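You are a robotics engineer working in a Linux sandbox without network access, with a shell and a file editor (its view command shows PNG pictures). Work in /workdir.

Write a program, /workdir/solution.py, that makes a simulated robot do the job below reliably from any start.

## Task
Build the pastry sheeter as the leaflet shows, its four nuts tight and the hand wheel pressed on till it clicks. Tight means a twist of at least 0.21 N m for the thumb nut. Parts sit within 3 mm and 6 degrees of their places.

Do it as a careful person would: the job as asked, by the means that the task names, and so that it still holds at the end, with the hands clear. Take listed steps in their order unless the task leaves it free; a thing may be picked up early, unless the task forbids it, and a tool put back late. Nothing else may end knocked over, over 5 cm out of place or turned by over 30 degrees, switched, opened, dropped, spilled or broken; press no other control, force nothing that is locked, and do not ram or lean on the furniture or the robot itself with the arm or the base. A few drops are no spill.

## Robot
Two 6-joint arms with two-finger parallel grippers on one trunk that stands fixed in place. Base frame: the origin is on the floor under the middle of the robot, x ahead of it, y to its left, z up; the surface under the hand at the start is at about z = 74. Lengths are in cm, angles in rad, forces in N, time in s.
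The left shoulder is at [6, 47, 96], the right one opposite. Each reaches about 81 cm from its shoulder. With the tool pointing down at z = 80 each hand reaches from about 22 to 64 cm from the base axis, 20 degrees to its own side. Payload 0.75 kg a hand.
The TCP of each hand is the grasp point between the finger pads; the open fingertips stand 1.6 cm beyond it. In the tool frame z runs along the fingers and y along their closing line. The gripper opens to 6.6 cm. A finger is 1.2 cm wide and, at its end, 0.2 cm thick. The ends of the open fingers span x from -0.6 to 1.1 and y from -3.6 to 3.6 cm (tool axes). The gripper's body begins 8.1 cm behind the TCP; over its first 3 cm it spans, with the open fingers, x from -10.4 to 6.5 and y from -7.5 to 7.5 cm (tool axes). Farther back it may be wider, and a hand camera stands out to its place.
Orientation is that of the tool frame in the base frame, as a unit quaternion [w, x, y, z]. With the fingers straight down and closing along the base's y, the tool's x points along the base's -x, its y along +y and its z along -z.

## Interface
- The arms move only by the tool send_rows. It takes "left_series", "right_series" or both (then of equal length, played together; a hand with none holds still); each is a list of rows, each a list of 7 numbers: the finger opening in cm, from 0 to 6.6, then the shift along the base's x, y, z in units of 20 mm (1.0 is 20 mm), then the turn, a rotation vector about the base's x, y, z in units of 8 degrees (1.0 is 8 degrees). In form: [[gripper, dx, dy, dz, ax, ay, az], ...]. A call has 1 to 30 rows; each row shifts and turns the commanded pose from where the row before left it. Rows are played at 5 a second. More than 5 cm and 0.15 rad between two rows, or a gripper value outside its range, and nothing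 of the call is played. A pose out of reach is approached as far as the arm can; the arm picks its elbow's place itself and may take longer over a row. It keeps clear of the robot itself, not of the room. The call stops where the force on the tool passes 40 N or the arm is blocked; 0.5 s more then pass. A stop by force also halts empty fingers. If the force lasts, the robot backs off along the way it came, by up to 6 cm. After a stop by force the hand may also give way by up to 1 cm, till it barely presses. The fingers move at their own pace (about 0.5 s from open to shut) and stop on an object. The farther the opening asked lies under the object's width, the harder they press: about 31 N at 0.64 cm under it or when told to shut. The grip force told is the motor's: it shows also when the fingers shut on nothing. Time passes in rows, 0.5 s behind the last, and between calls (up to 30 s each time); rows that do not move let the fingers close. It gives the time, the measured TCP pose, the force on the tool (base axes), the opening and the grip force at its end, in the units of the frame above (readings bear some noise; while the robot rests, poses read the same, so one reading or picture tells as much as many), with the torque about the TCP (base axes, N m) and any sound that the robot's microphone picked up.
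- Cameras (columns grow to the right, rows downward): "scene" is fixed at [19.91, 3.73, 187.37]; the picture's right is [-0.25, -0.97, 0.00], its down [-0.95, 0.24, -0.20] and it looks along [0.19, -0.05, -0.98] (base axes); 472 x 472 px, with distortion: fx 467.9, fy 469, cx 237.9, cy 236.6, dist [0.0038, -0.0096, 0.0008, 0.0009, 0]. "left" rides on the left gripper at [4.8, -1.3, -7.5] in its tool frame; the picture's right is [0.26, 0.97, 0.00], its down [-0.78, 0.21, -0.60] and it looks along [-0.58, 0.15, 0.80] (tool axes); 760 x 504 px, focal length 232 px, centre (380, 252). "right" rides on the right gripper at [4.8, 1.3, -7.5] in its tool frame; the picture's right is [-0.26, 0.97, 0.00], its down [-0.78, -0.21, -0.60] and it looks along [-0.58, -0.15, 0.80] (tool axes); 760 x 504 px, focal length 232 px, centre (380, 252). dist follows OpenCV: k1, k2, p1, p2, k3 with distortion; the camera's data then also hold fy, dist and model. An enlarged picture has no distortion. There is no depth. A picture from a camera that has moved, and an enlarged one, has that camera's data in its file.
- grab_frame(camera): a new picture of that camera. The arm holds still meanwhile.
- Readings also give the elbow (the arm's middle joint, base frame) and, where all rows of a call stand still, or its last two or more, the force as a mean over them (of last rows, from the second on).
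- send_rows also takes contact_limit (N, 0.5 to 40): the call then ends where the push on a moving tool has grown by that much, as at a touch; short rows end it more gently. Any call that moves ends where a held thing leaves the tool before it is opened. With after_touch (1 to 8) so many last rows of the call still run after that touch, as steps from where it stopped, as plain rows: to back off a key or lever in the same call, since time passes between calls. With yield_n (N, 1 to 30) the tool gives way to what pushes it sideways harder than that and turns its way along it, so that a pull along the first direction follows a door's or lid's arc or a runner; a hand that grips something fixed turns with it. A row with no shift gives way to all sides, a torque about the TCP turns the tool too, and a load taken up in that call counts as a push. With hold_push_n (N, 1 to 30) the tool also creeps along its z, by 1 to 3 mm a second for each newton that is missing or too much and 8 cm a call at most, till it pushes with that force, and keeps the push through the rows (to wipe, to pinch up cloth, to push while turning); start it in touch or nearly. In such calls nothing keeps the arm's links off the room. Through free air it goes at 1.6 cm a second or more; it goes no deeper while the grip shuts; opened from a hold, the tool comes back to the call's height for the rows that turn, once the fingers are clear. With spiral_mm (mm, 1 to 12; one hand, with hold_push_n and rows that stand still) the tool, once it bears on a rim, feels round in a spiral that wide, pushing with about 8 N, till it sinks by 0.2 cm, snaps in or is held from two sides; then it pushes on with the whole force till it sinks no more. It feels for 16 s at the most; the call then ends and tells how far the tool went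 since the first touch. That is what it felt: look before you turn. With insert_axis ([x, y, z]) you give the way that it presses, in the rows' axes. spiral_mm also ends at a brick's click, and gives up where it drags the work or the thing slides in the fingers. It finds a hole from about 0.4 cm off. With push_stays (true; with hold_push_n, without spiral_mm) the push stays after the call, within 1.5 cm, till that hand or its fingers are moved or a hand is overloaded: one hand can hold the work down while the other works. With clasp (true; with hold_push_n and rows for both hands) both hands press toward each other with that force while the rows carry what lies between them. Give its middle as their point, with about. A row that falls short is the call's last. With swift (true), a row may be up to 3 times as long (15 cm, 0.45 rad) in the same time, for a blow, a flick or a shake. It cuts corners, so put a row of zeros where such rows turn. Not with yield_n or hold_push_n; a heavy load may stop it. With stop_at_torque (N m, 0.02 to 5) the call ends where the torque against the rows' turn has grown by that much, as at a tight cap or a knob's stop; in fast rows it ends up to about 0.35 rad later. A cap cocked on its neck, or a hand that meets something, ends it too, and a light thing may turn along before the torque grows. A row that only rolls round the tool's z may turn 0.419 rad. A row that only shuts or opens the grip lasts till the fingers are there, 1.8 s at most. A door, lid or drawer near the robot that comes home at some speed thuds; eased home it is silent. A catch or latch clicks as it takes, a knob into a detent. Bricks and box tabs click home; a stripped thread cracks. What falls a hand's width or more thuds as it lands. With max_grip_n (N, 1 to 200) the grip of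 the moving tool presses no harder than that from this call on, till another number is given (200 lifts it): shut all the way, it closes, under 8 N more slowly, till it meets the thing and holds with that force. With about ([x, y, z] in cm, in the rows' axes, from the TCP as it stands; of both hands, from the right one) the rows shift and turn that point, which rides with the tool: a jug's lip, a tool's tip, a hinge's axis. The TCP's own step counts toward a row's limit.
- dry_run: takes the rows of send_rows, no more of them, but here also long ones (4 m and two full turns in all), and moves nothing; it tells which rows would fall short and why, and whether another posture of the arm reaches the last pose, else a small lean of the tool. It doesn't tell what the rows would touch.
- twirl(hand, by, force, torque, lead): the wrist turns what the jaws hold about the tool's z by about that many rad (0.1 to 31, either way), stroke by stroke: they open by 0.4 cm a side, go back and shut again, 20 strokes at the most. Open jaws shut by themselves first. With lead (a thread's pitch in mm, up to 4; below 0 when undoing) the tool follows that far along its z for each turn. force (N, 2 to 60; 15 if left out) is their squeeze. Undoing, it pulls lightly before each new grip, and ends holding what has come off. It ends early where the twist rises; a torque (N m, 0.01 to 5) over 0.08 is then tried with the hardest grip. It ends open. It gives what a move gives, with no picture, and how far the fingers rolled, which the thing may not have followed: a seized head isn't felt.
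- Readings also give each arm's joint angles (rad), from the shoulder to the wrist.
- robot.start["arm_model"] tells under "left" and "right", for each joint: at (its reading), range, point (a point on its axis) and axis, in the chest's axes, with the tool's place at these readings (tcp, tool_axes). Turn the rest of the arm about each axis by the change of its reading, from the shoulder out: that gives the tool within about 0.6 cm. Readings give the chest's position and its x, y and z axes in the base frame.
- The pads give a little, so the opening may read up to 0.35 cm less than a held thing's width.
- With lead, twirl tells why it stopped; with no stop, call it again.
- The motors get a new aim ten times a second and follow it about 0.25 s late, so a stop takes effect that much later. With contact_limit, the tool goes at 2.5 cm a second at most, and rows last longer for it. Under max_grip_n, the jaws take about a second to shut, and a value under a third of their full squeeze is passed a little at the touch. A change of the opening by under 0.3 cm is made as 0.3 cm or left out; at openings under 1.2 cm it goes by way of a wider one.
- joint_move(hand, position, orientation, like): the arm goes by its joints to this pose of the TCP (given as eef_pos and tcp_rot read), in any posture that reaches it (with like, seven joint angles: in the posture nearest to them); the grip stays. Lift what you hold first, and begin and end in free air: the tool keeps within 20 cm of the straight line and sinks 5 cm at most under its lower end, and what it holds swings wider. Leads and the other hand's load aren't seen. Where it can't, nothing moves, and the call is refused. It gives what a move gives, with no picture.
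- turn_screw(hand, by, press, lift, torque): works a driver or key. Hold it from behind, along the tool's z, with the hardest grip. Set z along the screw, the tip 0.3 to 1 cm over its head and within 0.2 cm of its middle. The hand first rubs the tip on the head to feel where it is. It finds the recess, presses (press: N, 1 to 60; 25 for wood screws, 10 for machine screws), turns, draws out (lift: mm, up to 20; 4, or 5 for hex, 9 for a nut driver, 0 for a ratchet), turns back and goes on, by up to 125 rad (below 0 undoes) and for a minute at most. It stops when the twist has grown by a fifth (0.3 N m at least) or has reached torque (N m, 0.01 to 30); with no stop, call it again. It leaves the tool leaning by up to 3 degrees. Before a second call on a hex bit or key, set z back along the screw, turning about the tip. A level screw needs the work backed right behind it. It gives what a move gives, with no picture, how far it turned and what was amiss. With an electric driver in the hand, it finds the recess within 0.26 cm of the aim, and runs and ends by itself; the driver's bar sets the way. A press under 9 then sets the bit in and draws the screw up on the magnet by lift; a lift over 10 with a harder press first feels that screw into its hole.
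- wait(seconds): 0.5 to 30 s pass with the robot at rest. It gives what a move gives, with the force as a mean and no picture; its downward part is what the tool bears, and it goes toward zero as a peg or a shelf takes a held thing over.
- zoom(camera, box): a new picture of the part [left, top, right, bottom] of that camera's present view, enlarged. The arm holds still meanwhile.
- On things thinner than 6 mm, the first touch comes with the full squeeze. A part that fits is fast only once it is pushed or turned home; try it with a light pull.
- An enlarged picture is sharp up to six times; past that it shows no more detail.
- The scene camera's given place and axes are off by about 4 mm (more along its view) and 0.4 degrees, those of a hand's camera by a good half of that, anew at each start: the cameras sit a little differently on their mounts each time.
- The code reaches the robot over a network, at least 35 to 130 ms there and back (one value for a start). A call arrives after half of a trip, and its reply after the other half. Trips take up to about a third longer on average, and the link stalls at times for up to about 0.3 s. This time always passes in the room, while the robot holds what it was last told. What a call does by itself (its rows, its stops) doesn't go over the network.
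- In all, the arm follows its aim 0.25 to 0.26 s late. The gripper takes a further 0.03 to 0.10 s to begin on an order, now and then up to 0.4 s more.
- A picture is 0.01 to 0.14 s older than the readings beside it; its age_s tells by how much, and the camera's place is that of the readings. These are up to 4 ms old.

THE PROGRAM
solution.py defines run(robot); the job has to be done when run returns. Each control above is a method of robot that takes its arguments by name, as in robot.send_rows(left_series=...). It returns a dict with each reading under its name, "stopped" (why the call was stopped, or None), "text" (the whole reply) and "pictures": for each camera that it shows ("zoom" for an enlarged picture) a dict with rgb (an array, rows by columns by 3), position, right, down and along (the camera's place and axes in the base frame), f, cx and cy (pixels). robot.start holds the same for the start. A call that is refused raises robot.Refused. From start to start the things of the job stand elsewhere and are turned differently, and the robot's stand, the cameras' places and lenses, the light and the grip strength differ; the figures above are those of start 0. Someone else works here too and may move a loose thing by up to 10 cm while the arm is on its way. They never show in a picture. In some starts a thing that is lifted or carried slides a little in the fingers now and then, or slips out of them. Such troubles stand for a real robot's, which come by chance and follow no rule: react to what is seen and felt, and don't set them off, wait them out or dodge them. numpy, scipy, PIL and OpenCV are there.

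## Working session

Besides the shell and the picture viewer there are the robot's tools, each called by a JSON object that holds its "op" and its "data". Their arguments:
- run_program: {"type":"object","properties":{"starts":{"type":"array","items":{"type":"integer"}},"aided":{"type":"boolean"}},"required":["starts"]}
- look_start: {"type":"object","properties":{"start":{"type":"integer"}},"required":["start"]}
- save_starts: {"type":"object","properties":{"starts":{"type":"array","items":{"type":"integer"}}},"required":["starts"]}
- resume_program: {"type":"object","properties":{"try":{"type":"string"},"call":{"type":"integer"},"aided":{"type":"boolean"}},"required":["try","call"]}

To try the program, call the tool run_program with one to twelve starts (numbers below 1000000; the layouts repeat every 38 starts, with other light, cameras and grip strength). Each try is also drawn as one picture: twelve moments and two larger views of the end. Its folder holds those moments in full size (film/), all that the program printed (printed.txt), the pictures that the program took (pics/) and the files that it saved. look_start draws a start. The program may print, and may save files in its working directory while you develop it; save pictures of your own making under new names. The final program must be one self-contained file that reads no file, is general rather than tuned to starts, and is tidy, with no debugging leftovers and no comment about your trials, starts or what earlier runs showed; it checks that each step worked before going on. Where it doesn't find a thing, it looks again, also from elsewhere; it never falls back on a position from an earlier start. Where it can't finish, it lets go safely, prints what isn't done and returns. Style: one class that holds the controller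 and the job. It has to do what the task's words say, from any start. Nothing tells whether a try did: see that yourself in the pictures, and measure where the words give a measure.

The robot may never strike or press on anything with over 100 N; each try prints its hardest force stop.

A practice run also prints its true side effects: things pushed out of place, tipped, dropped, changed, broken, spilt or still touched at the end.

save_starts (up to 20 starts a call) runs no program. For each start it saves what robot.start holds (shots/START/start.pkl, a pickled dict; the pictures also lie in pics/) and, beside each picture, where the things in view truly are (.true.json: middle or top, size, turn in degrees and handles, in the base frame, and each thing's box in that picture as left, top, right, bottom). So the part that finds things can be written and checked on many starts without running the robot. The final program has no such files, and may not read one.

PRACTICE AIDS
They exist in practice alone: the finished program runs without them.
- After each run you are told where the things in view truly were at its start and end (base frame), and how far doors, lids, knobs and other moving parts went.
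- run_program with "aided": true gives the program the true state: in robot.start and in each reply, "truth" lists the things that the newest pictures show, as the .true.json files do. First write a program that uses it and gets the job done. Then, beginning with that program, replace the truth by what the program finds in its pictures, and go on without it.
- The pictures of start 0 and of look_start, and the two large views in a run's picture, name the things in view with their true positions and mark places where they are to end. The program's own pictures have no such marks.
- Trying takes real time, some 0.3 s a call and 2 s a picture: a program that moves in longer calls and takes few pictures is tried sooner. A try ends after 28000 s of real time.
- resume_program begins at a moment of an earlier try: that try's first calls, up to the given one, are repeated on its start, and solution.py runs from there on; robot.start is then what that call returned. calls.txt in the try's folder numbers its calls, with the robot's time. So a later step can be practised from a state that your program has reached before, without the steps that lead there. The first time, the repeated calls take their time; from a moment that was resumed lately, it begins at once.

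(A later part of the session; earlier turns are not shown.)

```bash
cd /workdir && cat src/e_motion.py src/f_looking.py
```

```text
class Sheeter:
    """The controller of both arms and the job that they do."""

    def __init__(self, robot):
        self.robot, self.reading = robot, robot.start
        self.hands = [self.new_hand(side) for side in SHOULDER]
        self.base, self.parts, self.stands = None, [], []
        self.bare = self.scenery = np.zeros(GROUND.shape[:2], bool)
        self.scene_error, self.misses, self.lost, self.knocked = np.eye(4), [], {}, False
        self.lenses = {camera: Record(focal=picture["f"], centre=np.array([picture["cx"], picture["cy"]]),
                                      size=np.array(picture["rgb"].shape[1::-1]))
                       for camera, picture in robot.start["pictures"].items()}

    def new_hand(self, side):
        hand = Record(side=side, offsets=np.zeros(6), skew=np.eye(4), opening=WIDEST, far_edge=FAR_EDGE,
                      floor=np.full(GROUND.shape[:2], TABLE), strength=FULL_MOMENT, way_out=UP, part=None, grasp=None,
                      sightings=[], stops=0, adrift=False)
        hand.aim = self.joints(hand)
        hand.mount = inverse(tool_at(side, hand.aim)) @ camera_pose(self.reading["pictures"][side])
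        return hand

    # ------------------------------------------------------------ moving

    def joints(self, hand):
        """The joint angles, made finer by the other readings."""
        side, reading = hand.side, self.reading
        rough = np.delete(reading[side + "_joint angles"], 2) * JOINT_SIGNS[side]
        trials = rough + 1e-5 * np.eye(7, 6, -1)
        elbow, _, tool = arm_frames(side, trials)
        rotation = Rotation.from_quat(np.roll(reading[side + "_tcp_rot"], -1)).as_matrix()
        misfit = np.c_[(tool[:, :3, 3] - reading[side + "_eef_pos"]) / 0.012,
                       (elbow[:, :3, 3] - reading[side + "_elbow"]) / 0.015,
                       (tool[:, :3, :3] - rotation).reshape(7, 9) / 0.0012, (trials - rough) / 0.0008]
        return rough - np.linalg.lstsq((misfit[1:] - misfit[0]).T / 1e-5, misfit[0], rcond=None)[0]

    def tool(self, hand):
        """Where the tool truly is."""
        return tool_at(hand.side, self.joints(hand) + hand.offsets)

    def posture(self, hand, tool, limit=FULL_STRETCH + 0.4):
        return joints_for(hand.side, tool, limit)[0] - hand.offsets

    def width(self, hand):
        return self.reading[hand.side + "_grip_width"]

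    def send(self, hand, aims, **options):
        """Command the joint angles, one row each.  A stop raises RuntimeError."""
        for first in range(0, len(aims), 30):
            batch = np.array([hand.aim, *aims[first:first + 30]])
            tools = tool_at(hand.side, batch)
            steps = [step_between(a, b) for a, b in zip(tools, tools[1:])]
            rows = [np.r_[hand.opening, step[3:] / 2, np.degrees(step[:3]) / 8].tolist() for step in steps]
            self.reading = self.robot.send_rows(**{hand.side + "_series": rows}, **options)
            hand.aim = batch[-1]
            hand.stops = hand.stops + 1 if re.search("force|blocked", self.reading["stopped"] or "") else 0
            self.knocked |= hand.stops > 0
            short = re.search(r"short by ([\d.]+) cm and ([\d.]+) rad", self.reading["text"])
            if self.reading["stopped"] or short and float(short[1]) + 8 * float(short[2]) > 0.5:
                hand.aim = self.joints(hand)
                raise RuntimeError(self.reading["stopped"] or f"the {hand.side} arm fell short")

    def seek(self, hand, way, force=6):
        """Press against the way out and feel round in a spiral until the held part sinks."""
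        self.reading = self.robot.send_rows(**{hand.side + "_series": [[hand.opening, 0, 0, 0, 0, 0, 0]] * 2},
                                            hold_push_n=force, spiral_mm=4, insert_axis=(-way).tolist())
        hand.aim, hand.adrift = self.joints(hand), True

    def thrust(self, hand, force):
        """Press for a moment, each joint bearing just its share of the force so that none strains against another."""
        joints = self.joints(hand)
        tips = tool_at(hand.side, joints + 1e-5 * np.eye(7, 6, -1))[:, :3, 3]
        give = (tips[1:] - tips[0]) / 1e-3 @ force / STIFFNESS
        idle = joints + joint_play(joints, 0.0)[0]
        shares = np.interp(np.arange(13), (0, 5, 8, 12), (0, 1, 1, 0))
        with suppress(RuntimeError):
            self.send(hand, [*np.linspace(hand.aim, idle, 3)[1:], *(idle + np.outer(shares, give))])

    def set_jaws(self, hand, opening, force=200):
        if opening != hand.opening:
            hand.opening = float(min(opening, WIDEST))
            self.send(hand, [hand.aim] * 2, max_grip_n=force)
            if 0 < opening < self.width(hand) - 0.6:
                self.set_jaws(hand, self.width(hand) + 1.2)
                raise RuntimeError(f"something is between the fingers of the {hand.side} hand")

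    def follow(self, hand, postures, pace=4.0, learn=False):
        """Go through the postures at pace cm a row, leading each joint's command by its friction."""
        here, aims = self.joints(hand), [hand.aim]
        for goal in postures:
            sense = np.sign(goal - here) * (np.abs(goal - here) * JOINT_LEVERS > 0.025)
            here = np.where(sense, goal, here)
            middle, half = joint_play(here, hand.part.kind.mass if hand.part else 0.0)
            fine = np.linspace(aims[-1], here + middle + sense * half, 41)
            tools = tool_at(hand.side, fine)
            change = np.abs(fine[1] - fine[0])
            effort = np.maximum.reduce([
                length(np.diff(tools[:, :3, 3], axis=0), axis=1) / pace,
                length(np.diff(tools[:, :3, :3], axis=0), axis=(1, 2)) / np.sqrt(2) / min(0.14, pace / 8),
                change[1:3].max() / np.interp(fine[1:, 2], (0.6, 1.0, 1.4), (0.02, 0.05, 0.15)),
                np.full(40, change.max() / 0.2 + 1e-9)])
            spent = np.r_[0, np.cumsum(effort)]
            shares = np.interp(np.linspace(0, spent[-1], int(spent[-1]) + 2)[1:], spent, np.linspace(0, 1, 41))
            aims += list(fine[0] + np.outer(shares, fine[-1] - fine[0]))
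        self.send(hand, aims[1:] + [aims[-1]])
        if learn:
            hand.aim = hand.aim - 0.6 * np.clip(here - self.joints(hand), -0.5 / JOINT_LEVERS, 0.5 / JOINT_LEVERS)

    def overtaxed(self, hand):
        """Whether the shoulder may be too weak to raise the held part at this reach."""
        return bool(hand.part) and moments(self.joints(hand), hand.part.kind.mass)[0] > SAFE_MOMENT

    def eased(self, hand, goal):
        """A goal that is not meant to lift, sunk and tilted a little so that an overtaxed shoulder need not rise."""
        if not self.overtaxed(hand) or (goal - self.tool(hand))[2, 3] > 1.5:
            return goal
        axis = np.cross(UP, goal[:3, 3] - SHOULDER[hand.side])
        goals = np.array([nudged(goal, step) for step in np.linspace(0, np.r_[0.04 * axis / length(axis), -0.4 * UP], 30)])
        return goals[min(np.sum(self.posture(hand, goals)[:, 1] < self.joints(hand)[1]), len(goals) - 1)]

    def slide(self, hand, goal, pace=1.0, learn=False):
        """Move the tool in a straight line."""
        start = self.tool(hand)
        step = step_between(start, self.eased(hand, goal))
        count = int(max(length(step[3:]) / pace, length(step[:3]) / 0.1)) + 1
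        tools = np.array([nudged(start, step * k / count) for k in range(1, count + 1)])
        self.follow(hand, self.posture(hand, tools), pace * 2.5, learn)

    def settle(self, hand, goal, tolerance=0.08, way=UP):
        """Slide to a pose in free air and correct until the readings agree, across the way above all."""
        for _ in range(5):
            error = step_between(self.tool(hand), self.eased(hand, goal))
            if max(length(np.cross(error[3:], way)), length(error[3:]) / 2.5, 8 * length(error[:3])) < tolerance:
                break
            self.slide(hand, goal, 0.8, learn=True)

    def standing(self, stands=True, without=()):
        """Shapes and poses of all that is known to stand on the table."""
        things = [(part.kind.shape, part.pose) for part in self.parts
                  if not self.holder(part) and all(part is not other for other in without)]
        return things + self.stands * stands + ([] if self.base is None else [(BASE.shape, self.base)])

    def world(self, hand=None, without=()):
        """All that stands in the way; for a given hand, the other hand does too."""
        others = [(self.hand_shape(other), self.tool(other)) for other in self.hands if hand and other is not hand]
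        return join(sketch(), *(moved(*thing) for thing in self.standing(without=without) + others))

    def holder(self, part):
        return next((hand for hand in self.hands if hand.part is part), None)

    def held_pose(self, hand):
        return self.tool(hand) @ inverse(hand.grasp.pose)

    def hand_shape(self, hand):
        shape = gripper(round(max(hand.opening, self.width(hand)), 1))
        return join(shape, moved(hand.part.kind.shape, inverse(hand.grasp.pose))) if hand.part else shape

    def travel(self, hand, goal, margin=2.0):
        """Go to a tool pose by the lowest way that keeps clear of everything: up, across, and down.

        A hand that is hemmed in first draws back, along its fingers or towards its shoulder.
        """
        start, shape, world = self.tool(hand), self.hand_shape(hand), self.world(hand)
        ends = clearance(shape, np.array([start, goal]), world, margin)

        def gap(postures):
            tools = tool_at(hand.side, postures + hand.offsets)
            return min(clearance(shape, tools[k:k + 6], world, margin).min() for k in range(0, len(tools), 6))

        def climb(tool, level, back=np.zeros(3)):
            rise = max(level - tool[2, 3] - back[2], 0)
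            tools = lifted(tool, np.linspace(0, 1, int(length(back) / 2.5) + 1), back)
            tools = np.r_[tools[:-1], lifted(tools[-1], np.linspace(0, rise, int(np.ceil(rise / 3)) + 1))]
            return self.posture(hand, tools, max(58.0, joints_for(hand.side, tool)[1]))

        best, home = Record(spare=-np.inf), (SHOULDER[hand.side] - start[:3, 3]) * (0.15, 0.15, 0)
        for back, level in product((np.zeros(3), -7 * start[:3, 2], home), (0, 84, 88, 92, 96, 100, 105, 112)):
            up, down = climb(start, level, back), climb(goal, level)
            across = np.linspace(up[-1], down[-1], int((np.abs(up[-1] - down[-1]) * JOINT_LEVERS).sum() / 2.5) + 2)
            spare = min(gap(across) - 0.9 * margin, gap(up) - 0.7 * ends[0] + 0.3, gap(down) - 0.7 * ends[1] + 0.3)
            if spare > best.spare + 0.05:
                best = Record(spare=spare, legs=(up[1:], across[-1:], down[-2::-1]))
            if spare >= 0 or level == 112 and best.spare > -0.4 * margin:
                break
        if best.spare < 0.2 - 0.9 * margin:
            raise RuntimeError(f"the {hand.side} arm has no clear way")
        for leg in best.legs:
            if len(leg):
                self.follow(hand, leg, 3.5 if hand.part else 4.5)

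    def parking(self, hand, angle=80):
        inward = -np.sign(SHOULDER[hand.side][1])
        return shift(*SHOULDER[hand.side]) @ turn(2, angle * inward) @ shift(24, 0, 5) @ FINGERS_DOWN

    def park(self, hand):
        """Fold the arm over the robot's own platform, out of the way and out of the picture."""
        if apart(self.tool(hand), self.parking(hand))[0] > 6:
            self.travel(hand, self.parking(hand), 3.0)
            self.take_command(hand, TABLE)

    def take_command(self, hand, lowest):
        """Send a hand in free air to a pose near its own, so that its commanded pose is known."""
        tool = self.tool(hand)
        aim = self.posture(hand, lifted(tool, max(lowest - tool[2, 3], 0.5)), 57.0)
        tool = tool_at(hand.side, aim)
        quaternion = np.roll(Rotation.from_matrix(tool[:3, :3]).as_quat(), 1)
        try:
            self.reading = self.robot.joint_move(hand=hand.side, position=tool[:3, 3].tolist(),
                                                 orientation=quaternion.tolist())
            hand.aim, hand.adrift = aim, False
        except self.robot.Refused:
            print(f"the {hand.side} arm stays where it is")

    def wake(self):
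        for hand in self.hands:
            self.take_command(hand, 103.0)
        for hand in self.hands:
            self.park(hand)

    # ------------------------------------------------------------ looking

    def zoom(self, camera, centre, half):
        """An enlarged picture round a pixel; half is half its height, and it is kept inside the picture."""
        size = self.lenses[camera].size
        half = size / size[1] * min(half, size[1] / 2)
        centre = np.clip(centre, half, size - half)
        box_corners = np.rint(np.r_[centre - half, centre + half]).astype(int).tolist()
        return self.robot.zoom(camera=camera, box=box_corners)["pictures"]["zoom"]

    def scene_view(self):
        """The work area as one picture, put together from enlarged pieces."""
        whole = self.robot.grab_frame(camera="scene")["pictures"]["scene"]
        lens, pose = self.lenses["scene"], camera_pose(whole)
        grid = np.array(list(product(*(np.linspace(*span, 30) for span in WORK_AREA), (TABLE,))))
        places = pixels(lens, carry(inverse(pose), grid))
        places = places[((places > 0) & (places < lens.size)).all(1)]
        coarse = cv2.resize(whole["rgb"], None, fx=3, fy=3).astype(np.float32)
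        canvas = coarse.copy()
        third = lens.size[1] / 3
        for cell in np.unique(places // third, axis=0):
            piece = self.zoom("scene", (cell + 0.5) * third, third / 2 + 4)
            scale = 3 * lens.focal / piece["f"]
            offset = 3 * lens.centre - 0.5 - scale * (np.array([piece["cx"], piece["cy"]]) - 0.5)
            warp = np.c_[scale * np.eye(2), offset], canvas.shape[1::-1]
            fine = cv2.warpAffine(piece["rgb"].astype(np.float32), *warp)
            covered = cv2.warpAffine(np.ones(piece["rgb"].shape[:2], np.float32), *warp) > 0.999
            canvas[covered] = fine[covered] * np.median((coarse[covered] + 1) / (fine[covered] + 1), 0)
        return make_view(canvas, 3 * lens.focal, 3 * lens.centre, self.scene_error @ pose)

    def hand_view(self, hand, points=None, margin=1.5):
        """A picture from a hand's camera, enlarged to the points if any are given."""
        lens = self.lenses[hand.side]
        centre, half = lens.centre, lens.size[1]
        if points is not None:
            local = carry(inverse(self.tool(hand) @ hand.mount @ hand.skew), points)
            pad = margin * lens.focal / np.maximum(local[:, 2:], 3)
            low, high = (np.clip(pixels(lens, local) + sign * pad, 0, lens.size) for sign in (-1, 1))
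            centre = (low.min(0) + high.max(0)) / 2
            half = max(90, *((high.max(0) - low.min(0)) / 2 * lens.size[1] / lens.size))
        picture = self.zoom(hand.side, centre, half)
        joints = joints_for(hand.side, camera_pose(picture) @ inverse(hand.mount), 60.5)[0]
< truncated lines 263-301 >
...ound in find(view, sought, shift(0, 0, TABLE) @ stance, len(wanted) + 2, table, free)]
            for pose, score in sorted(fits, key=lambda both: -both[1]):
                if len(places) < len(wanted) and all(length(pose[:2, 3] - other[:2, 3]) > 2 for other, _ in places):
                    places.append((pose, score))
            if wanted[0] is LONG_ROLLER and places:
                places = [(max(pose @ turn(2, [0, 180]), key=lambda end: stub_evidence(view, end)), score)
                          for pose, score in places]
                stubs = [stub_evidence(view, pose) for pose, score in places if score > places[0][1] - 0.12] + [1.0]
                wanted = wanted if stubs[0] > stubs[1] else wanted[::-1]
            for k, (pose, score) in zip(wanted, places):
                self.note(k, pose, score, stray)

    def distrust(self, part, pose):
        """What a match loses for lying in the scenery, out of reach, or where the part was sought in vain."""
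        misses = sum(name == part.name and length(pose[:2, 3] - place) < 2 for name, place in self.misses)
        remote = min(length((pose[:3, 3] - shoulder)[:2]) for shoulder in SHOULDER.values()) > 76
        return 0.1 * misses + 0.17 * self.scenery[cell_of(pose[:3, 3])] + 0.15 * remote

    def open_seats(self, part):
        return [seat for seat in SEATS if seat.kind is part and part is not WHEEL and not self.part_on(seat)]

    def fit_on(self, view, seat):
        """Fit a part where it belongs; being there counts in its favour."""
        found = fit(view, seat.kind.shape, self.base @ seat.pose, doubt(0.7, 0.07), (7, 4, 3))
        found.score += 0.08 * self.is_on(seat, found.pose) * (found.score > seat.kind.sure)
        return found

    def is_on(self, seat, pose, play=0.3, height=0.25):
        """Whether a part in a pose lies on its seat: both its ends within the play, and level."""
        local, reach = inverse(self.base @ seat.pose) @ pose, seat.kind.shape.corners[:16, 0].max()
        aside = length(local[:2, 3]) + reach * abs(local[1, 0]) * (seat.kind is not NUT) / 2
        rolls = seat.kind is LONG_ROLLER or seat.kind is SHORT_ROLLER
        level = abs(local[2, 0]) < 0.04 if rolls else local[2, 2] > np.cos(np.radians(5))
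        return aside < play and -0.3 < local[2, 3] < height and level and (seat.kind is not LONG_ROLLER or local[0, 0] > 0)

    def make_out(self, view, part, centre, radius, without=(), rivals=()):
        """Fit a part that has come to rest near a point, in any stance and on anything; rivals are fits to beat."""
        world, lost = self.world(without=without), part.name in self.lost
        heights, image = height_map(world), from_above(view, TABLE)
        bare = image[image.any(-1) & (heights == TABLE) & ~self.scenery]
        poses = resting_poses(part, centre, radius, heights)
        poses += [pose for _, pose in self.stands if on_stand(part, pose) and length(pose[:3, 3] - centre) < radius + 4
                  and all(apart(pose, other.pose)[0] > 3 for other in self.parts)]
        fits = fits_near(unexplained(view, world), part.shape, poses, 0.85, ANYHOW, tries=24, pitch=0.4)
        for found in fits:
            shown = in_sight(view, carry(inverse(view.pose) @ found.pose, filled(part.shape)))
            perched = carry(found.pose, part.shape.corners)[:, 2].min() > TABLE + 1.5
            found.score = found.score * np.interp(shown.mean(), (0.3, 0.7), (0.5, 1)) - perched * (0.04 if lost else 0.2)
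        fits += [*rivals, *(self.fit_on(view, seat) for seat in self.open_seats(part))]
        for found in fits:
            found.score *= credit(part.shape, found.seen)
            if len(bare):
                tone = np.percentile(bare, 70, 0) * (1.3 if part.colour == "black" else 1)
                found.score *= np.sqrt(colour_match(view, part, found.pose, tone, ["steel", "wood", "green"]))
            found.score -= self.distrust(part, found.pose)
        return best_fit(fits)

    def note(self, part, pose, score, stray):
        """Add a part to the known ones.  A stray one may lie in any way, and is to be looked at closely."""
        self.parts.append(Record(kind=part, pose=pose, seat=None, fast=False, relays=0, stray=stray, unsure=stray,
                                 doubt=20 * max(0.0, (0.6 if stray else 0.5) - score)))
        if score > 0.35 and on_stand(part, pose) and all(apart(pose, other)[0] > 3 for _, other in self.stands):
            self.stands.append((part.stand, pose))

    def overview(self):
        """The work area with the arms parked; an arm that still hides some of the table swings out for a moment."""
        for hand in self.hands:
            self.park(hand)
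        view = self.scene_view()
        for hand in self.hands:
            arm = whole_arm(hand.side, self.joints(hand))
            x, y = GROUND[footprint(arm, np.eye(4), view.pose[:3, 3])].T
            if np.sum((x > NEAR_EDGE) & (np.abs(y) < 45)) * CELL ** 2 > 45:
                self.travel(hand, self.parking(hand, 15), 3.0)
                view = filled_in(view, arm, self.scene_view(), whole_arm(hand.side, self.joints(hand)))
                self.park(hand)
        return view

    def find_base(self):
        view = self.overview()
        table, bare = counter_top(view)
        bases = find(view, BASE, shift(0, 0, TABLE), 1, table, np.ones(bare.shape, bool))
        if not bases:
            raise RuntimeError("the base is not to be seen")
        self.base = upright(bases[0].pose, TABLE)

    def find_machine(self):
        """Look whether a knock has shifted the machine, first from afar and then from close by."""
        shape = join(BASE.shape, *(moved(part.kind.shape, part.seat.pose) for part in self.parts if part.seat))
        self.shift_machine(locate(self.overview(), shape, poses_round(self.base, range(-20, 21, 4)), 5.0, LEVEL), 0.8)
        hand = self.hands_near(self.base[:3, 3])[0]
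        self.look_from_above(hand, self.base[:3, 3] + 4 * UP)
        self.shift_machine(self.sight_base(hand, 1.5, LEVEL), 0.2)
        self.knocked = False

    def shift_machine(self, found, least_shift):
        pose = upright(found.pose, TABLE)
        if found.score > 0.35 and np.dot(apart(pose, self.base), (1, 0.15)) > least_shift:
            for part in self.parts:
                part.pose = pose @ inverse(self.base) @ part.pose if part.seat else part.pose
            self.base = pose

    def survey(self):
        """Look over the whole table, forget the parts that are gone from their places, and find the missing ones."""
        if self.knocked:
            self.find_machine()
        view = self.overview()
        table, _ = counter_top(view)
        for part in [part for part in self.loose() if part.unsure or not part.stray]:
            found = recognise(self.aimed_at(view, part), part.kind, part.pose, table)
            view.blockers = sketch()
            if found.score < 0.25 and found.seen > 0.6 * len(visible_edges(view, part.kind.shape, part.pose).points):
                self.forget(part)
        self.spot(view)
        self.map_table(view)

    def search(self, sought):
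        """If a part of a kind is missing or doubtful, look for it with the hands' cameras, from where it was lost."""
        doubtful = [part for part in self.loose() if part.kind is sought and part.doubt > 2][:1]
        for part in doubtful:
            self.forget(part)
        if sum(part.kind is sought for part in self.parts) == sought.count:
            return
        origin, best, enough = self.lost.get(sought.name, self.base[:2, 3]), Record(score=0.0), sought.sure + 0.15
        grid = sorted(product((26, 41, 56), range(-54, 52, 15)), key=lambda place: length(place - origin))
        for rank, place in product((0, 1), [part.pose[:2, 3] for part in doubtful] + [origin] + grid):
            target, half = np.r_[place, TABLE + 2], 10 + sought.shape.bounds[0, 3]
            hand = self.hands_near(target)[rank]
            if self.look_from_above(hand, target, 3 * sought.shape.bounds[0, 3]):
                view = self.aimed_at(self.hand_view(hand, target + rectangle((-half, half), (-half, half), 0)), sought)
                rivals = [locate(view, sought.shape, part.pose[None], 2.0, ANYHOW) for part in doubtful
                          if length(part.pose[:2, 3] - place) < 9]
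                for part, found in zip(doubtful, rivals):
                    found.score += 0.12 * (found.score > sought.sure and apart(part.pose, found.pose)[0] < 1.5)
                best = best_fit([best, self.make_out(view, sought, target, 9.0, (), rivals)])
                if best.score > enough:
                    self.note(sought, best.pose, 1.0, True)
                    return self.claim_seat(self.parts[-1])
                enough = max(enough - (0.02 if sought.name in self.lost else 0.005), sought.sure + 0.07)
        raise LookupError(f"a {sought.name} is nowhere to be seen")

    def hands_near(self, point):
        return sorted(self.hands, key=lambda hand: length(point - SHOULDER[hand.side]))

    def look_from_above(self, hand, target, distance=0.0):
        """Bring a hand's camera over a point, at about a distance; False if the arm cannot."""
        tools, distances = vantages(hand, target)
        if len(tools):
            self.make_room(hand)
            self.travel(hand, tools[np.argmin(np.abs(distances - distance) + strain(hand, tools))], 4.0)
        return len(tools) > 0

    def loose(self):
        return [part for part in self.parts if not (part.seat or self.holder(part))]

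    def forget(self, part):
        self.parts = [other for other in self.parts if other is not part]

    def map_table(self, view):
        """Note where the table is bare or only hidden by a known part."""
        known = self.standing(without=[part for part in self.parts if part.doubt > 3])
        covered = np.any([footprint(*thing, view.pose[:3, 3]) for thing in known], 0)
        bare = counter_top(view)[1] | cv2.dilate(covered.astype(np.uint8), np.ones((13, 13)))
        self.bare = cv2.morphologyEx(bare, cv2.MORPH_CLOSE, np.ones((7, 7))) > 0
        behind = np.abs(GROUND[0, :, 1] - self.base[1, 3]) < 25
        for hand in self.hands:
            hand.far_edge = max(FAR_EDGE, np.percentile((GROUND[..., 0] * self.bare).max(0)[behind], 10) - 2)

    def map_scenery(self):
        """Note the wide stretches that show neither the table nor the job's things; the hands keep above them."""
        other = cv2.morphologyEx(np.uint8(~self.bare), cv2.MORPH_CLOSE, np.ones((25, 25)))
        self.scenery = cv2.morphologyEx(np.pad(other, 60, "edge"), cv2.MORPH_OPEN, np.ones((61, 61)))[60:-60, 60:-60] > 0
        for hand in self.hands:
            hand.floor = TABLE + 2.5 * self.scenery
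        for part in self.parts:
            part.doubt += 20 * self.distrust(part.kind, part.pose)

    # ------------------------------------------------------------ calibrating

    def lookouts(self, hand, target):
        """The vantages of a point from which a hand learns the most about its arm."""
        tools, distance = vantages(hand, target)
        joints = joints_for(hand.side, tools)[0]
        errors = 1e-3 * np.diag(ARM_ERRORS)
        cameras = tool_at(hand.side, joints[:, None] + errors[:, :6]) @ hand.mount @ [to_pose(e[6:]) for e in errors]
        motions = shift(*-target) @ cameras @ inverse(tools @ hand.mount)[:, None] @ shift(*target)
        effects = 1e3 * np.c_[20 * motions[..., (2, 0, 1), (1, 2, 0)], motions[..., :3, 3]]
        effects = np.concatenate([effects, np.tile(np.eye(6)[2:5], (len(tools), 1, 1))], 1)
        gains = effects @ effects.transpose(0, 2, 1) / (0.03 * (distance / 25) ** 2)[:, None, None] ** 2
        chosen = []
        for _ in range(5):
            chosen.append(np.argmax(np.linalg.slogdet(np.eye(15) + gains[chosen].sum(0) + gains)[1]))
        return tools[sorted(chosen, key=lambda k: joints[k, 5])]

    def sight_base(self, hand, span, prior):
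        """Fit the base in a hand's picture; what the picture says of the camera's place comes with it."""
        view = self.aimed_at(self.hand_view(hand, carry(self.base, BASE.shape.corners), span + 1))
        found = locate(view, BASE.shape, poses_round(self.base, (0, -4, 4) if span > 2 else (0,)), span, prior)
        found = fit(view, BASE.shape, found.pose, prior, (4, 3), self.base)
        found.view, found.seen_as = view, inverse(view.pose) @ found.pose
        return found

    def adjust(self):
        """Find the joint offsets, the cameras' skew and the base's place that explain all sightings best."""
        floor = inverse(doubt(0.06, 0.03))
        sightings = [(k, hand, found, np.linalg.cholesky(inverse(inverse(found.weight) + floor)).T)
                     for k, hand in enumerate(self.hands) for found in hand.sightings]

        def unpack(x):
            return x[:24].reshape(2, 12) * ARM_ERRORS, nudged(self.base, np.r_[0, 0, x[24] / 10, x[25:], 0])

        def misfit(x):
            arms, base = unpack(x)
            errors = [root @ step_between(base, tool_at(hand.side, found.view.joints + arms[k, :6]) @ hand.mount
                                          @ to_pose(arms[k, 6:]) @ found.seen_as) for k, hand, found, root in sightings]
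            return np.r_[np.ravel(errors), x[:24], x[24:] / 3]

        solution = least_squares(misfit, np.zeros(27), loss="soft_l1", f_scale=2.0)
        arms, self.base = unpack(solution.x)
        for hand, arm in zip(self.hands, arms):
            hand.offsets, hand.skew = arm[:6], to_pose(arm[6:])
        return np.sqrt((solution.fun[:-27].reshape(-1, 6) ** 2).mean(1))

    def calibrate(self):
        """Let each arm look at the base from several postures, and learn where its tool truly is."""
        first_guess = self.base
        for hand in self.hands:
            hand.sightings = []
        for hand in self.hands_near(self.base[:3, 3]):
            for tool in self.lookouts(hand, self.base[:3, 3] + 4 * UP):
                self.travel(hand, tool, 4.0)
                found = self.sight_base(hand, 5.0 if len(hand.sightings) < 2 else 2.0, doubt(5, 3))
                if found.score > 0.3:
                    hand.sightings.append(found)
                    misfits = self.adjust()
            self.park(hand)
            if len(hand.sightings) < 3 or np.median(misfits) > 3:
                raise RuntimeError("the sightings of the base do not agree")
        self.scene_error = shift(*(self.base - first_guess)[:3, 3]) @ self.scene_error
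        self.base = max(self.base @ turn(2, [0, 180]), key=self.base_evidence)
        for hand in self.hands:
            hand.sightings = []

    def base_evidence(self, base):
        fits = (fit(found.view, BASE.shape, found.pose @ inverse(self.base) @ base, doubt(0.3, 0.1), (3,))
                for hand in self.hands for found in hand.sightings)
        return sum(found.score for found in fits)
```

```bash
cd /workdir && awk '$1>=147 && $1<=170' runs/050_start3/log.txt | cut -c1-160 | head -30; awk '$1>=973 && $1<=990' runs/050_start3/log.txt | cut -c1-160 | head -30; cat dev/wrap.py
```

```text
    147 check_seated dough gui sc 0.80 n 135 mm[-0.3 -0.4  0.2] deg[ 0.5  0.3 -0.8]
147 m4 plan dough guide 1s cost 23.4 left +0.0/+35~ via [46. 40. 74.] table
    154 sight dough gui sc 0.79 n 150 mm[-21.9   5.2  -2.2] deg[-0.  -0.1 -1. ]
154 m4 plan dough guide 1s None
154 m4 RECOVER [5.01, 6.03]
    155 slide [-0.2  1.1 -3. ] F[ 6. -4. -8.] d57.8
167 m4 survey dogu(60,5)r0
167 m4 plan dough guide 2s cost 23.4 left +0.0/+35~ via [46. 43. 74.] table
    170 sight dough gui sc 0.78 n 150 mm[-21.9   5.   -2.3] deg[-0.  -0.1 -1.1]
    170 MAKE_OUT dough gui r3 sc 0.72= n 150 at [59.   3.  73.8] up 0/90 1s
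170 m5 plan dough guide 1s None
170 m5 RECOVER [5.01, 6.03]
973 m36 FAILED seat dough guide RuntimeError(RuntimeError('stopped in row 13 (left hand): the force on the tool passed its limit at 52 N (the readings are from 
973 m36 plan black block 1s cost 5.0 right +0.0/-5 
    978 sight black blo sc 0.81 n 121 mm[-2.5  7.4 -0.8] deg[-0.   0.3 -1.4]
    979 slide [ 0.7 -0.1 18.2] F[3. 2. 6.] d40.2
    980 sight black blo sc 0.74 n 185 mm[-0.7 -0.1  0.4] deg[-0.   0.4 -0.2]
    985 settle 5 mm[  0.5  -3.6 -10.4] deg[ 1.3 -0.3  0.2]
    986 slide [2.5 2.2 7.3] F[-1. -2.  3.] d40.0
986 m36 RECOVER [5.01, 3.22]
    987 slide [1.1 2.6 6.1] F[ -2.  -2. -11.] d40.4
import sys,pickle,time,os,json,traceback,functools; sys.path.insert(0,'/workdir/dev')
import job
from job import *
np.set_printoptions(precision=2,suppress=True,linewidth=220)
CAP=[130]
class Proxy:
    def __init__(s,r,n=0): s.r=r; s.n=n; s.start=r.start; s.Refused=r.Refused; s.fmax=0
    def __getattr__(s,k):
        f=getattr(s.r,k)
        def g(**a):
            if time.time()-T0>60*CAP[0]: print('FAILED time cap'); raise KeyError('cap')
            s.n+=1; o=f(**a)
            if o.get('stopped'): print('   STOP',s.n,k,o['stopped'][:100])
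            t=o.get('text','')
            if 'short by' in t and k!='dry_run': print('   SHORT',s.n,t[t.find('(row'):t.find('(row')+90].split('\n')[0])
            for l in t.splitlines():
                if any(w in l.lower() for w in ('sound','heard','click','thud','crack')): print('   HEARD',s.n,l[:150])
            return o
        return g
OBJ=list(KINDS)+list(SEATS)
class P(pickle.Pickler):
    def persistent_id(s,o):
        if isinstance(o,Record):
            for i,x in enumerate(OBJ):
                if x is o: return i
class U(pickle.Unpickler):
    def persistent_load(s,i): return OBJ[i]
def save(S,tag):
    d={k:v for k,v in vars(S).items() if k!='robot'}; d['n']=S.robot.n
    P(open(f'state_{S.robot.n:04d}_{tag}.pkl','wb')).dump(d)
def restore(robot,f):
    d=U(open(f,'rb')).load(); S=Dev.__new__(Dev); S.robot=Proxy(robot,d.pop('n')); vars(S).update(d); return S
def desc(g):
    z=g.pose[:3,2]; return '%+.1f/%+.0f%s'%(carry(g.pose,PAD[None])[0,0],np.degrees(np.arcsin(np.clip(z[0] if abs(z[1])<.05 else np.hypot(*z[:2]),-1,1))),('*' if g.width==5.4 else '')+('' if g.final else '~'))
def vec(a,b):
    v=to_vector(inverse(a)@b); return 'mm%s deg%s'%((v[3:]*10).round(1),np.degrees(v[:3]).round(1))
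def overlay(view,shape,pose,name):
    im=np.ascontiguousarray(view.rgb[:,:,::-1].clip(0,255).astype(np.uint8))
    for p in visible_edges(view,shape,pose).places: cv2.circle(im,(int(round(p[0]*8)),int(round(p[1]*8))),7,(255,0,255),-1,cv2.LINE_AA,3)
    os.makedirs('ov',exist_ok=True); cv2.imwrite(f'ov/{name}.jpg',im)
CUR=[None]; T0=time.time()
_locate=job.locate
def locate_(view,shape,poses,*a,**k):
    f=_locate(view,shape,poses,*a,**k); S=CUR[0]; who=sys._getframe(1).f_code.co_name
    if getattr(view,'hand',None) and who not in('recognise','thread_left'):
        name=next((k.name for k in KINDS if k.shape is shape),'?')
        print('    %d %s %s sc %.2f n %d %s'%(S.robot.n,who,name[:9],f.score,f.seen,vec(poses[0],f.pose)))
        overlay(view,shape,f.pose,'%04d_%s'%(S.robot.n,who))
        if os.path.exists('/workdir/dev/keepviews'):
            pickle.dump((view.rgb,view.focal,view.centre+.5,view.pose,view.blockers,name,poses,a,k,f.pose),open('ov/%04d.pkl'%S.robot.n,'wb'))
    return f
job.locate=locate_
_tell=job.tell_apart
def tell_(view,part,found):
    p=_tell(view,part,found)
    if apart(p,found.pose)[1]>90: print('    FLIPPED',part.name)
    return p
job.tell_apart=tell_
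class Dev(Sheeter):
    def log(s,*a): print('%d m%.0f'%(s.robot.n,(time.time()-T0)/60),*a,flush=True)
    def send(s,hand,aims,**k):
        a0,q0=hand.aim.copy(),s.joints(hand)
        try: super().send(hand,aims,**k)
        finally:
            with open('moves.pkl','ab') as f: pickle.dump(dict(n=s.robot.n,side=hand.side,a0=a0,q0=q0,aims=np.array(aims),q=s.joints(hand),F=s.reading[hand.side+'_wrist_force'],T=s.reading[hand.side+'_wrist_torque'],held=hand.part and hand.part.kind.name,who=[sys._getframe(i).f_code.co_name for i in (1,2,3,4)],t=s.reading['clock']),f)
    def make_out(s,view,part,centre,radius,without=(),rivals=()):
        t=time.process_time(); raw=[(r.pose,r.score) for r in rivals]; f=super().make_out(view,part,centre,radius,without,rivals)
        print('    %d MAKE_OUT %s r%.0f sc %.2f%s n %d at %s up %.0f/%.0f %.0fs'%(s.robot.n,part.name[:9],radius,f.score,'=' if any(f is r for r in rivals) else '',f.seen,f.pose[:3,3].round(1),*np.degrees(np.arccos(f.pose[2,[2,0]].clip(-1,1))),time.process_time()-t))
        overlay(view,part.shape,f.pose,'%04d_make_out'%s.robot.n)
        pickle.dump((view.rgb,view.focal,view.centre+.5,view.pose,view.blockers,part.name,centre,radius,s.world(without=without)),open('ov/%04d_mo.pkl'%s.robot.n,'wb'))
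        return f
    def nudge(s,part):
        a=part.pose[:2,3]; super().nudge(part); s.log('NUDGE',part.kind.name,a,part.pose[:2,3]-a)
    def coax(s,part,seat):
        s.log('NUDGE coax',part.kind.name); super().coax(part,seat)
    def shift_machine(s,f,l):
        s.log('MACHINE sc %.2f'%f.score,vec(s.base,f.pose)); super().shift_machine(f,l)
    def get_ready(s):
        super().get_ready(); save(s,'surveyed')
    def scene_view(s):
        v=super().scene_view(); pickle.dump((v.rgb.clip(0,255).astype(np.uint8),v.focal,v.centre+.5,v.pose),open('scene_%04d.pkl'%s.robot.n,'wb')); return v
    def survey(s):
        before=list(s.parts); super().survey(); s.log('survey',' '.join('%s(%.0f,%.0f)%s'%(p.kind.name[:2]+p.kind.name.split()[-1][:2],*p.pose[:2,3],('?%.0f'%p.doubt if p.doubt else '')+('r%.0f'%np.degrees(np.arccos(min(1,p.pose[2,2]))) if p.stray else '')) for p in s.parts if not p.seat and not any(p is q for q in before)))
    def adjust(s):
        m=super().adjust(); s._m=m; return m
    def calibrate(s):
        try: super().calibrate()
        finally:
            s.log('calib base',s.base[:2,3],'yaw %.1f'%np.degrees(np.arctan2(*s.base[1::-1,0])),'misfit',getattr(s,'_m',np.zeros(0)).round(1),'scene',s.scene_error[:2,3])
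            for h in s.hands: print('   ',h.side,np.degrees(h.offsets),vec(np.eye(4),h.skew))
    def plan(s,parts,seat,**k):
        t=time.process_time(); p=super().plan(parts,seat,**k)
        s.log('plan',seat.kind.name,'%.0fs'%(time.process_time()-t),p and 'cost %.1f %s %s %s'%(p.cost,p.hand.side,desc(p.grasp),'' if not p.meeting else 'via %s %s'%(p.meeting.pose[:3,3].round(),desc(p.meeting.take) if p.meeting.taker else 'table')))
        return p
    def settle(s,hand,goal,*a,**k):
        n=s.robot.n; super().settle(hand,goal,*a,**k); print('    %d settle %d %s'%(s.robot.n,s.robot.n-n,vec(goal,s.tool(hand))))
    def slide(s,hand,goal,*a,**k):
        super().slide(hand,goal,*a,**k)
        if sys._getframe(1).f_code.co_name not in('settle','let_go'): print('    %d slide %s F%s d%.1f'%(s.robot.n,(step_between(goal,s.tool(hand))[3:]*10).round(1),np.round(s.reading[hand.side+'_wrist_force']),joints_for(hand.side,goal)[1]))
    def set_jaws(s,hand,o,*a):
        super().set_jaws(hand,o,*a)
        if o==0: print('    %d shut %.2f'%(s.robot.n,s.width(hand)))
    def mount(s,seat):
        save(s,'s%d'%[x is seat for x in SEATS].index(True)); return super().mount(seat)
    def seek(s,hand,way,*a):
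        t=s.tool(hand); super().seek(hand,way,*a); print('    %d SEEK %s %s'%(s.robot.n,(step_between(t,s.tool(hand))[3:]*10).round(1),np.degrees(step_between(t,s.tool(hand))[:3]).round(1)))
    def thrust(s,hand,f):
        t=s.tool(hand); super().thrust(hand,f); print('    %d SEEK thrust %.0f %s %s'%(s.robot.n,length(f),(step_between(t,s.tool(hand))[3:]*10).round(1),np.degrees(step_between(t,s.tool(hand))[:3]).round(1)))
    def screw(s,stroke,nut,twists,step):
        n=len(twists); r=super().screw(stroke,nut,twists,step)
        print('    %d SCREW %s lean %.0f arc %.1f left %.1f -> %.1f peak %.2f w%.2f |'%(s.robot.n,stroke.hand.side[0],np.degrees(np.arcsin(np.hypot(*stroke.grasp[:2,2]))),stroke.arc,10*(nut.pose[2,3]-86.9),*r,s.width(stroke.hand)),' '.join('%.0f'%(100*t) for t in twists[n:])); return r
    def tighten(s,nut):
        save(s,'tighten'); super().tighten(nut)
    def recover(s):
        s.log('RECOVER',[s.width(h) for h in s.hands]); super().recover(); save(s,'rec')
def begin(robot):
    sys.stdout=open("log.txt","w",buffering=1)
    f='/workdir/dev/resume.txt'; path=open(f).read().strip() if os.path.exists(f) else ''
    S=restore(robot,path) if path else Dev(Proxy(robot)); CUR[0]=S; return S,bool(path)
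def moves(f):
    o=[]
    with open(f,'rb') as h:
        while True:
            try: o.append(pickle.load(h))
            except EOFError: return o
```

```bash
cd /workdir && sed -n 150,297p src/a_geometry.py; sed -n 40,85p src/f_looking.py
```

```text
    empty = dict(points=(0, 3), tangents=(0, 3), radii=(0,), weights=(0,),
                 planes=(0, 10, 4), bounds=(0, 4), corners=(0, 3), dots=(0, 3))
    return Record(**{name: np.asarray(fields.get(name, np.zeros(size)), float) for name, size in empty.items()})


def join(*shapes):
    return Record(**{name: np.concatenate([vars(s)[name] for s in shapes]) for name in vars(sketch())})


def moved(shape, pose):
    rotation = pose[:3, :3].T
    normals = shape.planes[..., :3] @ rotation
    offsets = shape.planes[..., 3:] - normals @ pose[:3, 3:]
    return sketch(points=carry(pose, shape.points), tangents=shape.tangents @ rotation, radii=shape.radii,
                  weights=shape.weights, planes=np.concatenate([normals, offsets], -1),
                  bounds=np.c_[carry(pose, shape.bounds[:, :3]), shape.bounds[:, 3]],
                  corners=carry(pose, shape.corners), dots=carry(pose, shape.dots))


def line(a, b, radius=0.0, weight=1.0):
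    """A straight edge; with a radius, one outline of the cylinder round it."""
    a, b = np.asarray(a, float), np.asarray(b, float)
    size = length(b - a)
    count = int(size / (0.2 + size / 100)) + 1
    return sketch(points=a + np.outer((np.arange(count) + 0.5) / count, b - a), radii=[radius] * count,
                  tangents=[(b - a) / size] * count, weights=[weight] * count)


def ring(centre, axis, radius, arc=(0, 360), weight=1.0):
    count = int(max(18, radius * 30) * (arc[1] - arc[0]) / 360)
    turns = turn(axis, arc[0] + (np.arange(count) + 0.5) / count * (arc[1] - arc[0]))
    return sketch(points=centre + radius * turns[:, :3, (axis + 1) % 3], tangents=turns[:, :3, (axis + 2) % 3],
                  radii=[0] * count, weights=[weight] * count)


def solid(first, second):
    """The convex body between two polygons with the same number of corners."""
    corners = np.r_[first, second].astype(float)
    planes = ConvexHull(corners).equations
    planes = planes[np.unique(planes.round(4) + 0.0, axis=0, return_index=True)[1]]
    ends = zip(np.r_[first, first, second], np.r_[second, np.roll(first, 1, 0), np.roll(second, 1, 0)])
    dots = np.concatenate([np.linspace(a, b, int(length(b - a) / 0.9) + 2) for a, b in ends])
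    middle = corners.mean(0)
    return sketch(planes=[np.resize(planes, (10, 4))], corners=np.resize(corners, (16, 3)),
                  dots=np.unique(dots, axis=0), bounds=[np.r_[middle, length(corners - middle, axis=1).max()]])


def rectangle(xs, ys, z):
    return np.array([(xs[0], ys[0], z), (xs[1], ys[0], z), (xs[1], ys[1], z), (xs[0], ys[1], z)])


def slab(xs, ys, zs):
    return solid(rectangle(xs, ys, zs[0]), rectangle(xs, ys, zs[1]))


def box(xs, ys, zs):
    low, high = rectangle(xs, ys, zs[0]), rectangle(xs, ys, zs[1])
    ends = zip(np.r_[low, low, high], np.r_[high, np.roll(low, 1, 0), np.roll(high, 1, 0)])
    return join(solid(low, high), *(line(a, b) for a, b in ends))


def rod(centre, axis, radius, span, rims=(None, None), weight=1.0):
    """A cylinder; rims gives the radii of the rings seen at its ends (0: none, None: its own)."""
    ends = [np.array(centre, float) + along * np.eye(3)[axis] for along in span]
    octagon = radius * turn(axis, np.arange(8) * 45)[:, :3, (axis + 1) % 3]
    rings = [ring(end, axis, rim or radius, weight=weight) for end, rim in zip(ends, rims) if rim != 0]
    outlines = [line(*ends, sign * radius, weight) for sign in (1, -1)]
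    return join(solid(ends[0] + octagon, ends[1] + octagon), *rings, *outlines)


def drilled(size, holes, radius):
    x, y, z = size
    return join(box((-x / 2, x / 2), (-y / 2, y / 2), (0, z)),
                *(ring((*hole, level), 2, radius) for hole in holes for level in (0, z)))


def bearing_block(height, grooves):
    shape = drilled((8.0, 2.0, height), [(2.8, 0), (-2.8, 0)], 0.48)
    for level in grooves:
        cut = (np.abs(shape.points[:, 0]) < 0.65) & (np.abs(shape.points[:, 2] - level) < 0.1)
        shape.weights[cut] = 0
        arc = (90, 270) if level else (-90, 90)
        shape = join(shape, *(ring((0, y, level), 1, 0.625, arc, 2) for y in (1, -1)),
                     *(line((x, -1, level), (x, 1, level)) for x in (0.625, -0.625)))
    return shape


def roller(stub):
    extension = [rod((0, 0, 0), 0, 0.6, (9.8, stub), (0, None), 4)] if stub > 9.8 else []
    return join(rod((0, 0, 0), 0, 2.0, (-7.5, 7.5)), rod((0, 0, 0), 0, 0.6, (-9.8, -7.5), (None, 0), 2),
                rod((0, 0, 0), 0, 0.6, (7.5, 9.8), (0, 0 if extension else None), 2), *extension)


@lru_cache
def gripper(opening):
    half = opening / 2
    pieces = [slab((-2.8, 2.5), (-7.6, 7.6), (-10.3, -7.4)), slab((4.0, 6.4), (-2.4, 2.4), (-9.2, -6.9)),
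              slab((-7.5, 2.0), (-2.0, 2.0), (-14.0, -11.0)), slab((-3.5, 3.5), (-3.5, 3.5), (-23.0, -14.0)),
              solid(*(np.array([(-10.5, y, -9.4), (-6.0, y, -11.0), (-7.5, y, -14.0), (-11.4, y, -12.3)])
                      for y in (-2.3, 2.3)))]
    for sign in (1, -1):
        root = sign * (half + 0.35), sign * (half + 2.75)
        tip = rectangle((-0.4, 0.9), (sign * half, sign * (half + 0.22)), 1.6)
        pieces += [solid(tip, rectangle((-2.4, 2.6), root, -4.0)), slab((-2.8, 2.8), root, (-7.4, -4.0))]
    return join(*pieces)


def whole_arm(side, joints):
    """The links of an arm and its gripper, generously measured."""
    elbow, _, tool = arm_frames(side, joints)
    upper, lower = slab((-10, 4), (-5, 5), (-UPPER_ARM[2], 4)), slab((-3.5, 3.5), (-3.5, 3.5), (0, FOREARM + 4))
    return join(moved(upper, elbow), moved(lower, elbow @ spin(1, joints[2])), moved(gripper(WIDEST), tool))


def filled(shape):
    """Points along a shape's edges and across its middle."""
    return np.r_[shape.dots, shape.dots * (1, 0.33, 1)]


def depth_outside(points, planes):
    """How far each point lies outside the nearest of the solids."""
    flat = planes.transpose(1, 0, 2).reshape(-1, 4).astype(np.float32)
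    heights = flat[:, :3] @ points.T.astype(np.float32) + flat[:, 3:]
    return heights.reshape(10, len(planes), -1).max(0).min(0)


def off_the_robot(points):
    """How far points lie outside the zone that the robot keeps free round its platform and its shoulders."""
    x, y, z = np.moveaxis(points, -1, 0)
    return np.minimum(np.maximum(x - 18.5, z - 84.4), np.maximum(np.hypot(x - 6, np.abs(y) - 47) - 9.8, z - 104))


def clearance(shape, poses, world, care=3.0, floor=TABLE):
    """The gap between the shape at each pose and the world's solids, the table or the robot, at most care."""
    dots = carry(poses, shape.dots)
    gaps = np.minimum(np.minimum(dots[..., 2] - floor, off_the_robot(dots)), care)
    low, high = dots.min((0, 1)) - care, dots.max((0, 1)) + care
    middles, radii = world.bounds[:, :3], world.bounds[:, 3]
    near = length(middles - np.clip(middles, low, high), axis=1) < radii
    if near.any():
        inside = dots[..., 2] < world.corners[:, 2].max() + care
        gaps[inside] = np.minimum(gaps[inside], depth_outside(dots[inside], world.planes[near]))
    gaps = gaps.min(1)
    others = world.dots[((world.dots > low) & (world.dots < high)).all(1)][::2]
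    if len(others):
        local = carry(inverse(poses), others).reshape(-1, 3)
        gaps = np.minimum(gaps, depth_outside(local, shape.planes).reshape(len(poses), -1).min(1))
    return gaps
            centre = (low.min(0) + high.max(0)) / 2
            half = max(90, *((high.max(0) - low.min(0)) / 2 * lens.size[1] / lens.size))
        picture = self.zoom(hand.side, centre, half)
        joints = joints_for(hand.side, camera_pose(picture) @ inverse(hand.mount), 60.5)[0]
        tool = tool_at(hand.side, joints + hand.offsets)
        view = make_view(picture["rgb"], picture["f"], (picture["cx"], picture["cy"]),
                         tool @ hand.mount @ hand.skew)
        view.hand, view.joints, view.tool = hand, joints, tool
        return view

    def aimed_at(self, view, part=None):
        """The view with everything but the given part, or the base, standing in the way."""
        things = [(other.kind.shape, other.pose) for other in self.parts if other is not part and not self.holder(other)]
        if part is not None and self.base is not None:
            things.append((BASE.shape, self.base))
        for hand in self.hands * bool(view.hand):
            fingers = gripper(round(self.width(hand), 1))
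            if hand is view.hand:
                fingers = sketch(planes=fingers.planes[-4:] - (0, 0, 0, 0.15), bounds=fingers.bounds[-4:])
            things.append((fingers, self.tool(hand)))
            if hand.part and hand.part is not part:
                things.append((hand.part.kind.shape, self.held_pose(hand)))
        view.blockers = join(*(moved(shape, inverse(view.pose) @ pose) for shape, pose in things))
        return view

    def close_view(self, hand, part, margin=1.5):
        return self.aimed_at(self.hand_view(hand, carry(part.pose, part.kind.shape.corners), margin), part)

    def spot(self, view):
        """Add the parts that the view shows and that are not known yet."""
        table, _ = counter_top(view)
        for sought in KINDS[1:]:
            alike = (LONG_ROLLER, SHORT_ROLLER) if sought is SHORT_ROLLER else (sought,)
            wanted = [k for k in alike for _ in range(k.count - sum(part.kind is k for part in self.parts))]
            if not wanted or sought is LONG_ROLLER:
                continue
            free = ~np.any([self.scenery] + [footprint(*thing) for thing in self.standing(stands=False)], 0)
            self.aimed_at(view, sought)
            stray, places = any(k.name in self.lost for k in wanted), []
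            fits = [(upright(found.pose @ inverse(stance), TABLE) @ stance,
                     found.score - sum(self.distrust(k, found.pose) for k in alike))
                    for stance in sought.stances[:None if stray else 1]
                    for found in find(view, sought, shift(0, 0, TABLE) @ stance, len(wanted) + 2, table, free)]
            for pose, score in sorted(fits, key=lambda both: -both[1]):
                if len(places) < len(wanted) and all(length(pose[:2, 3] - other[:2, 3]) > 2 for other, _ in places):
                    places.append((pose, score))
```

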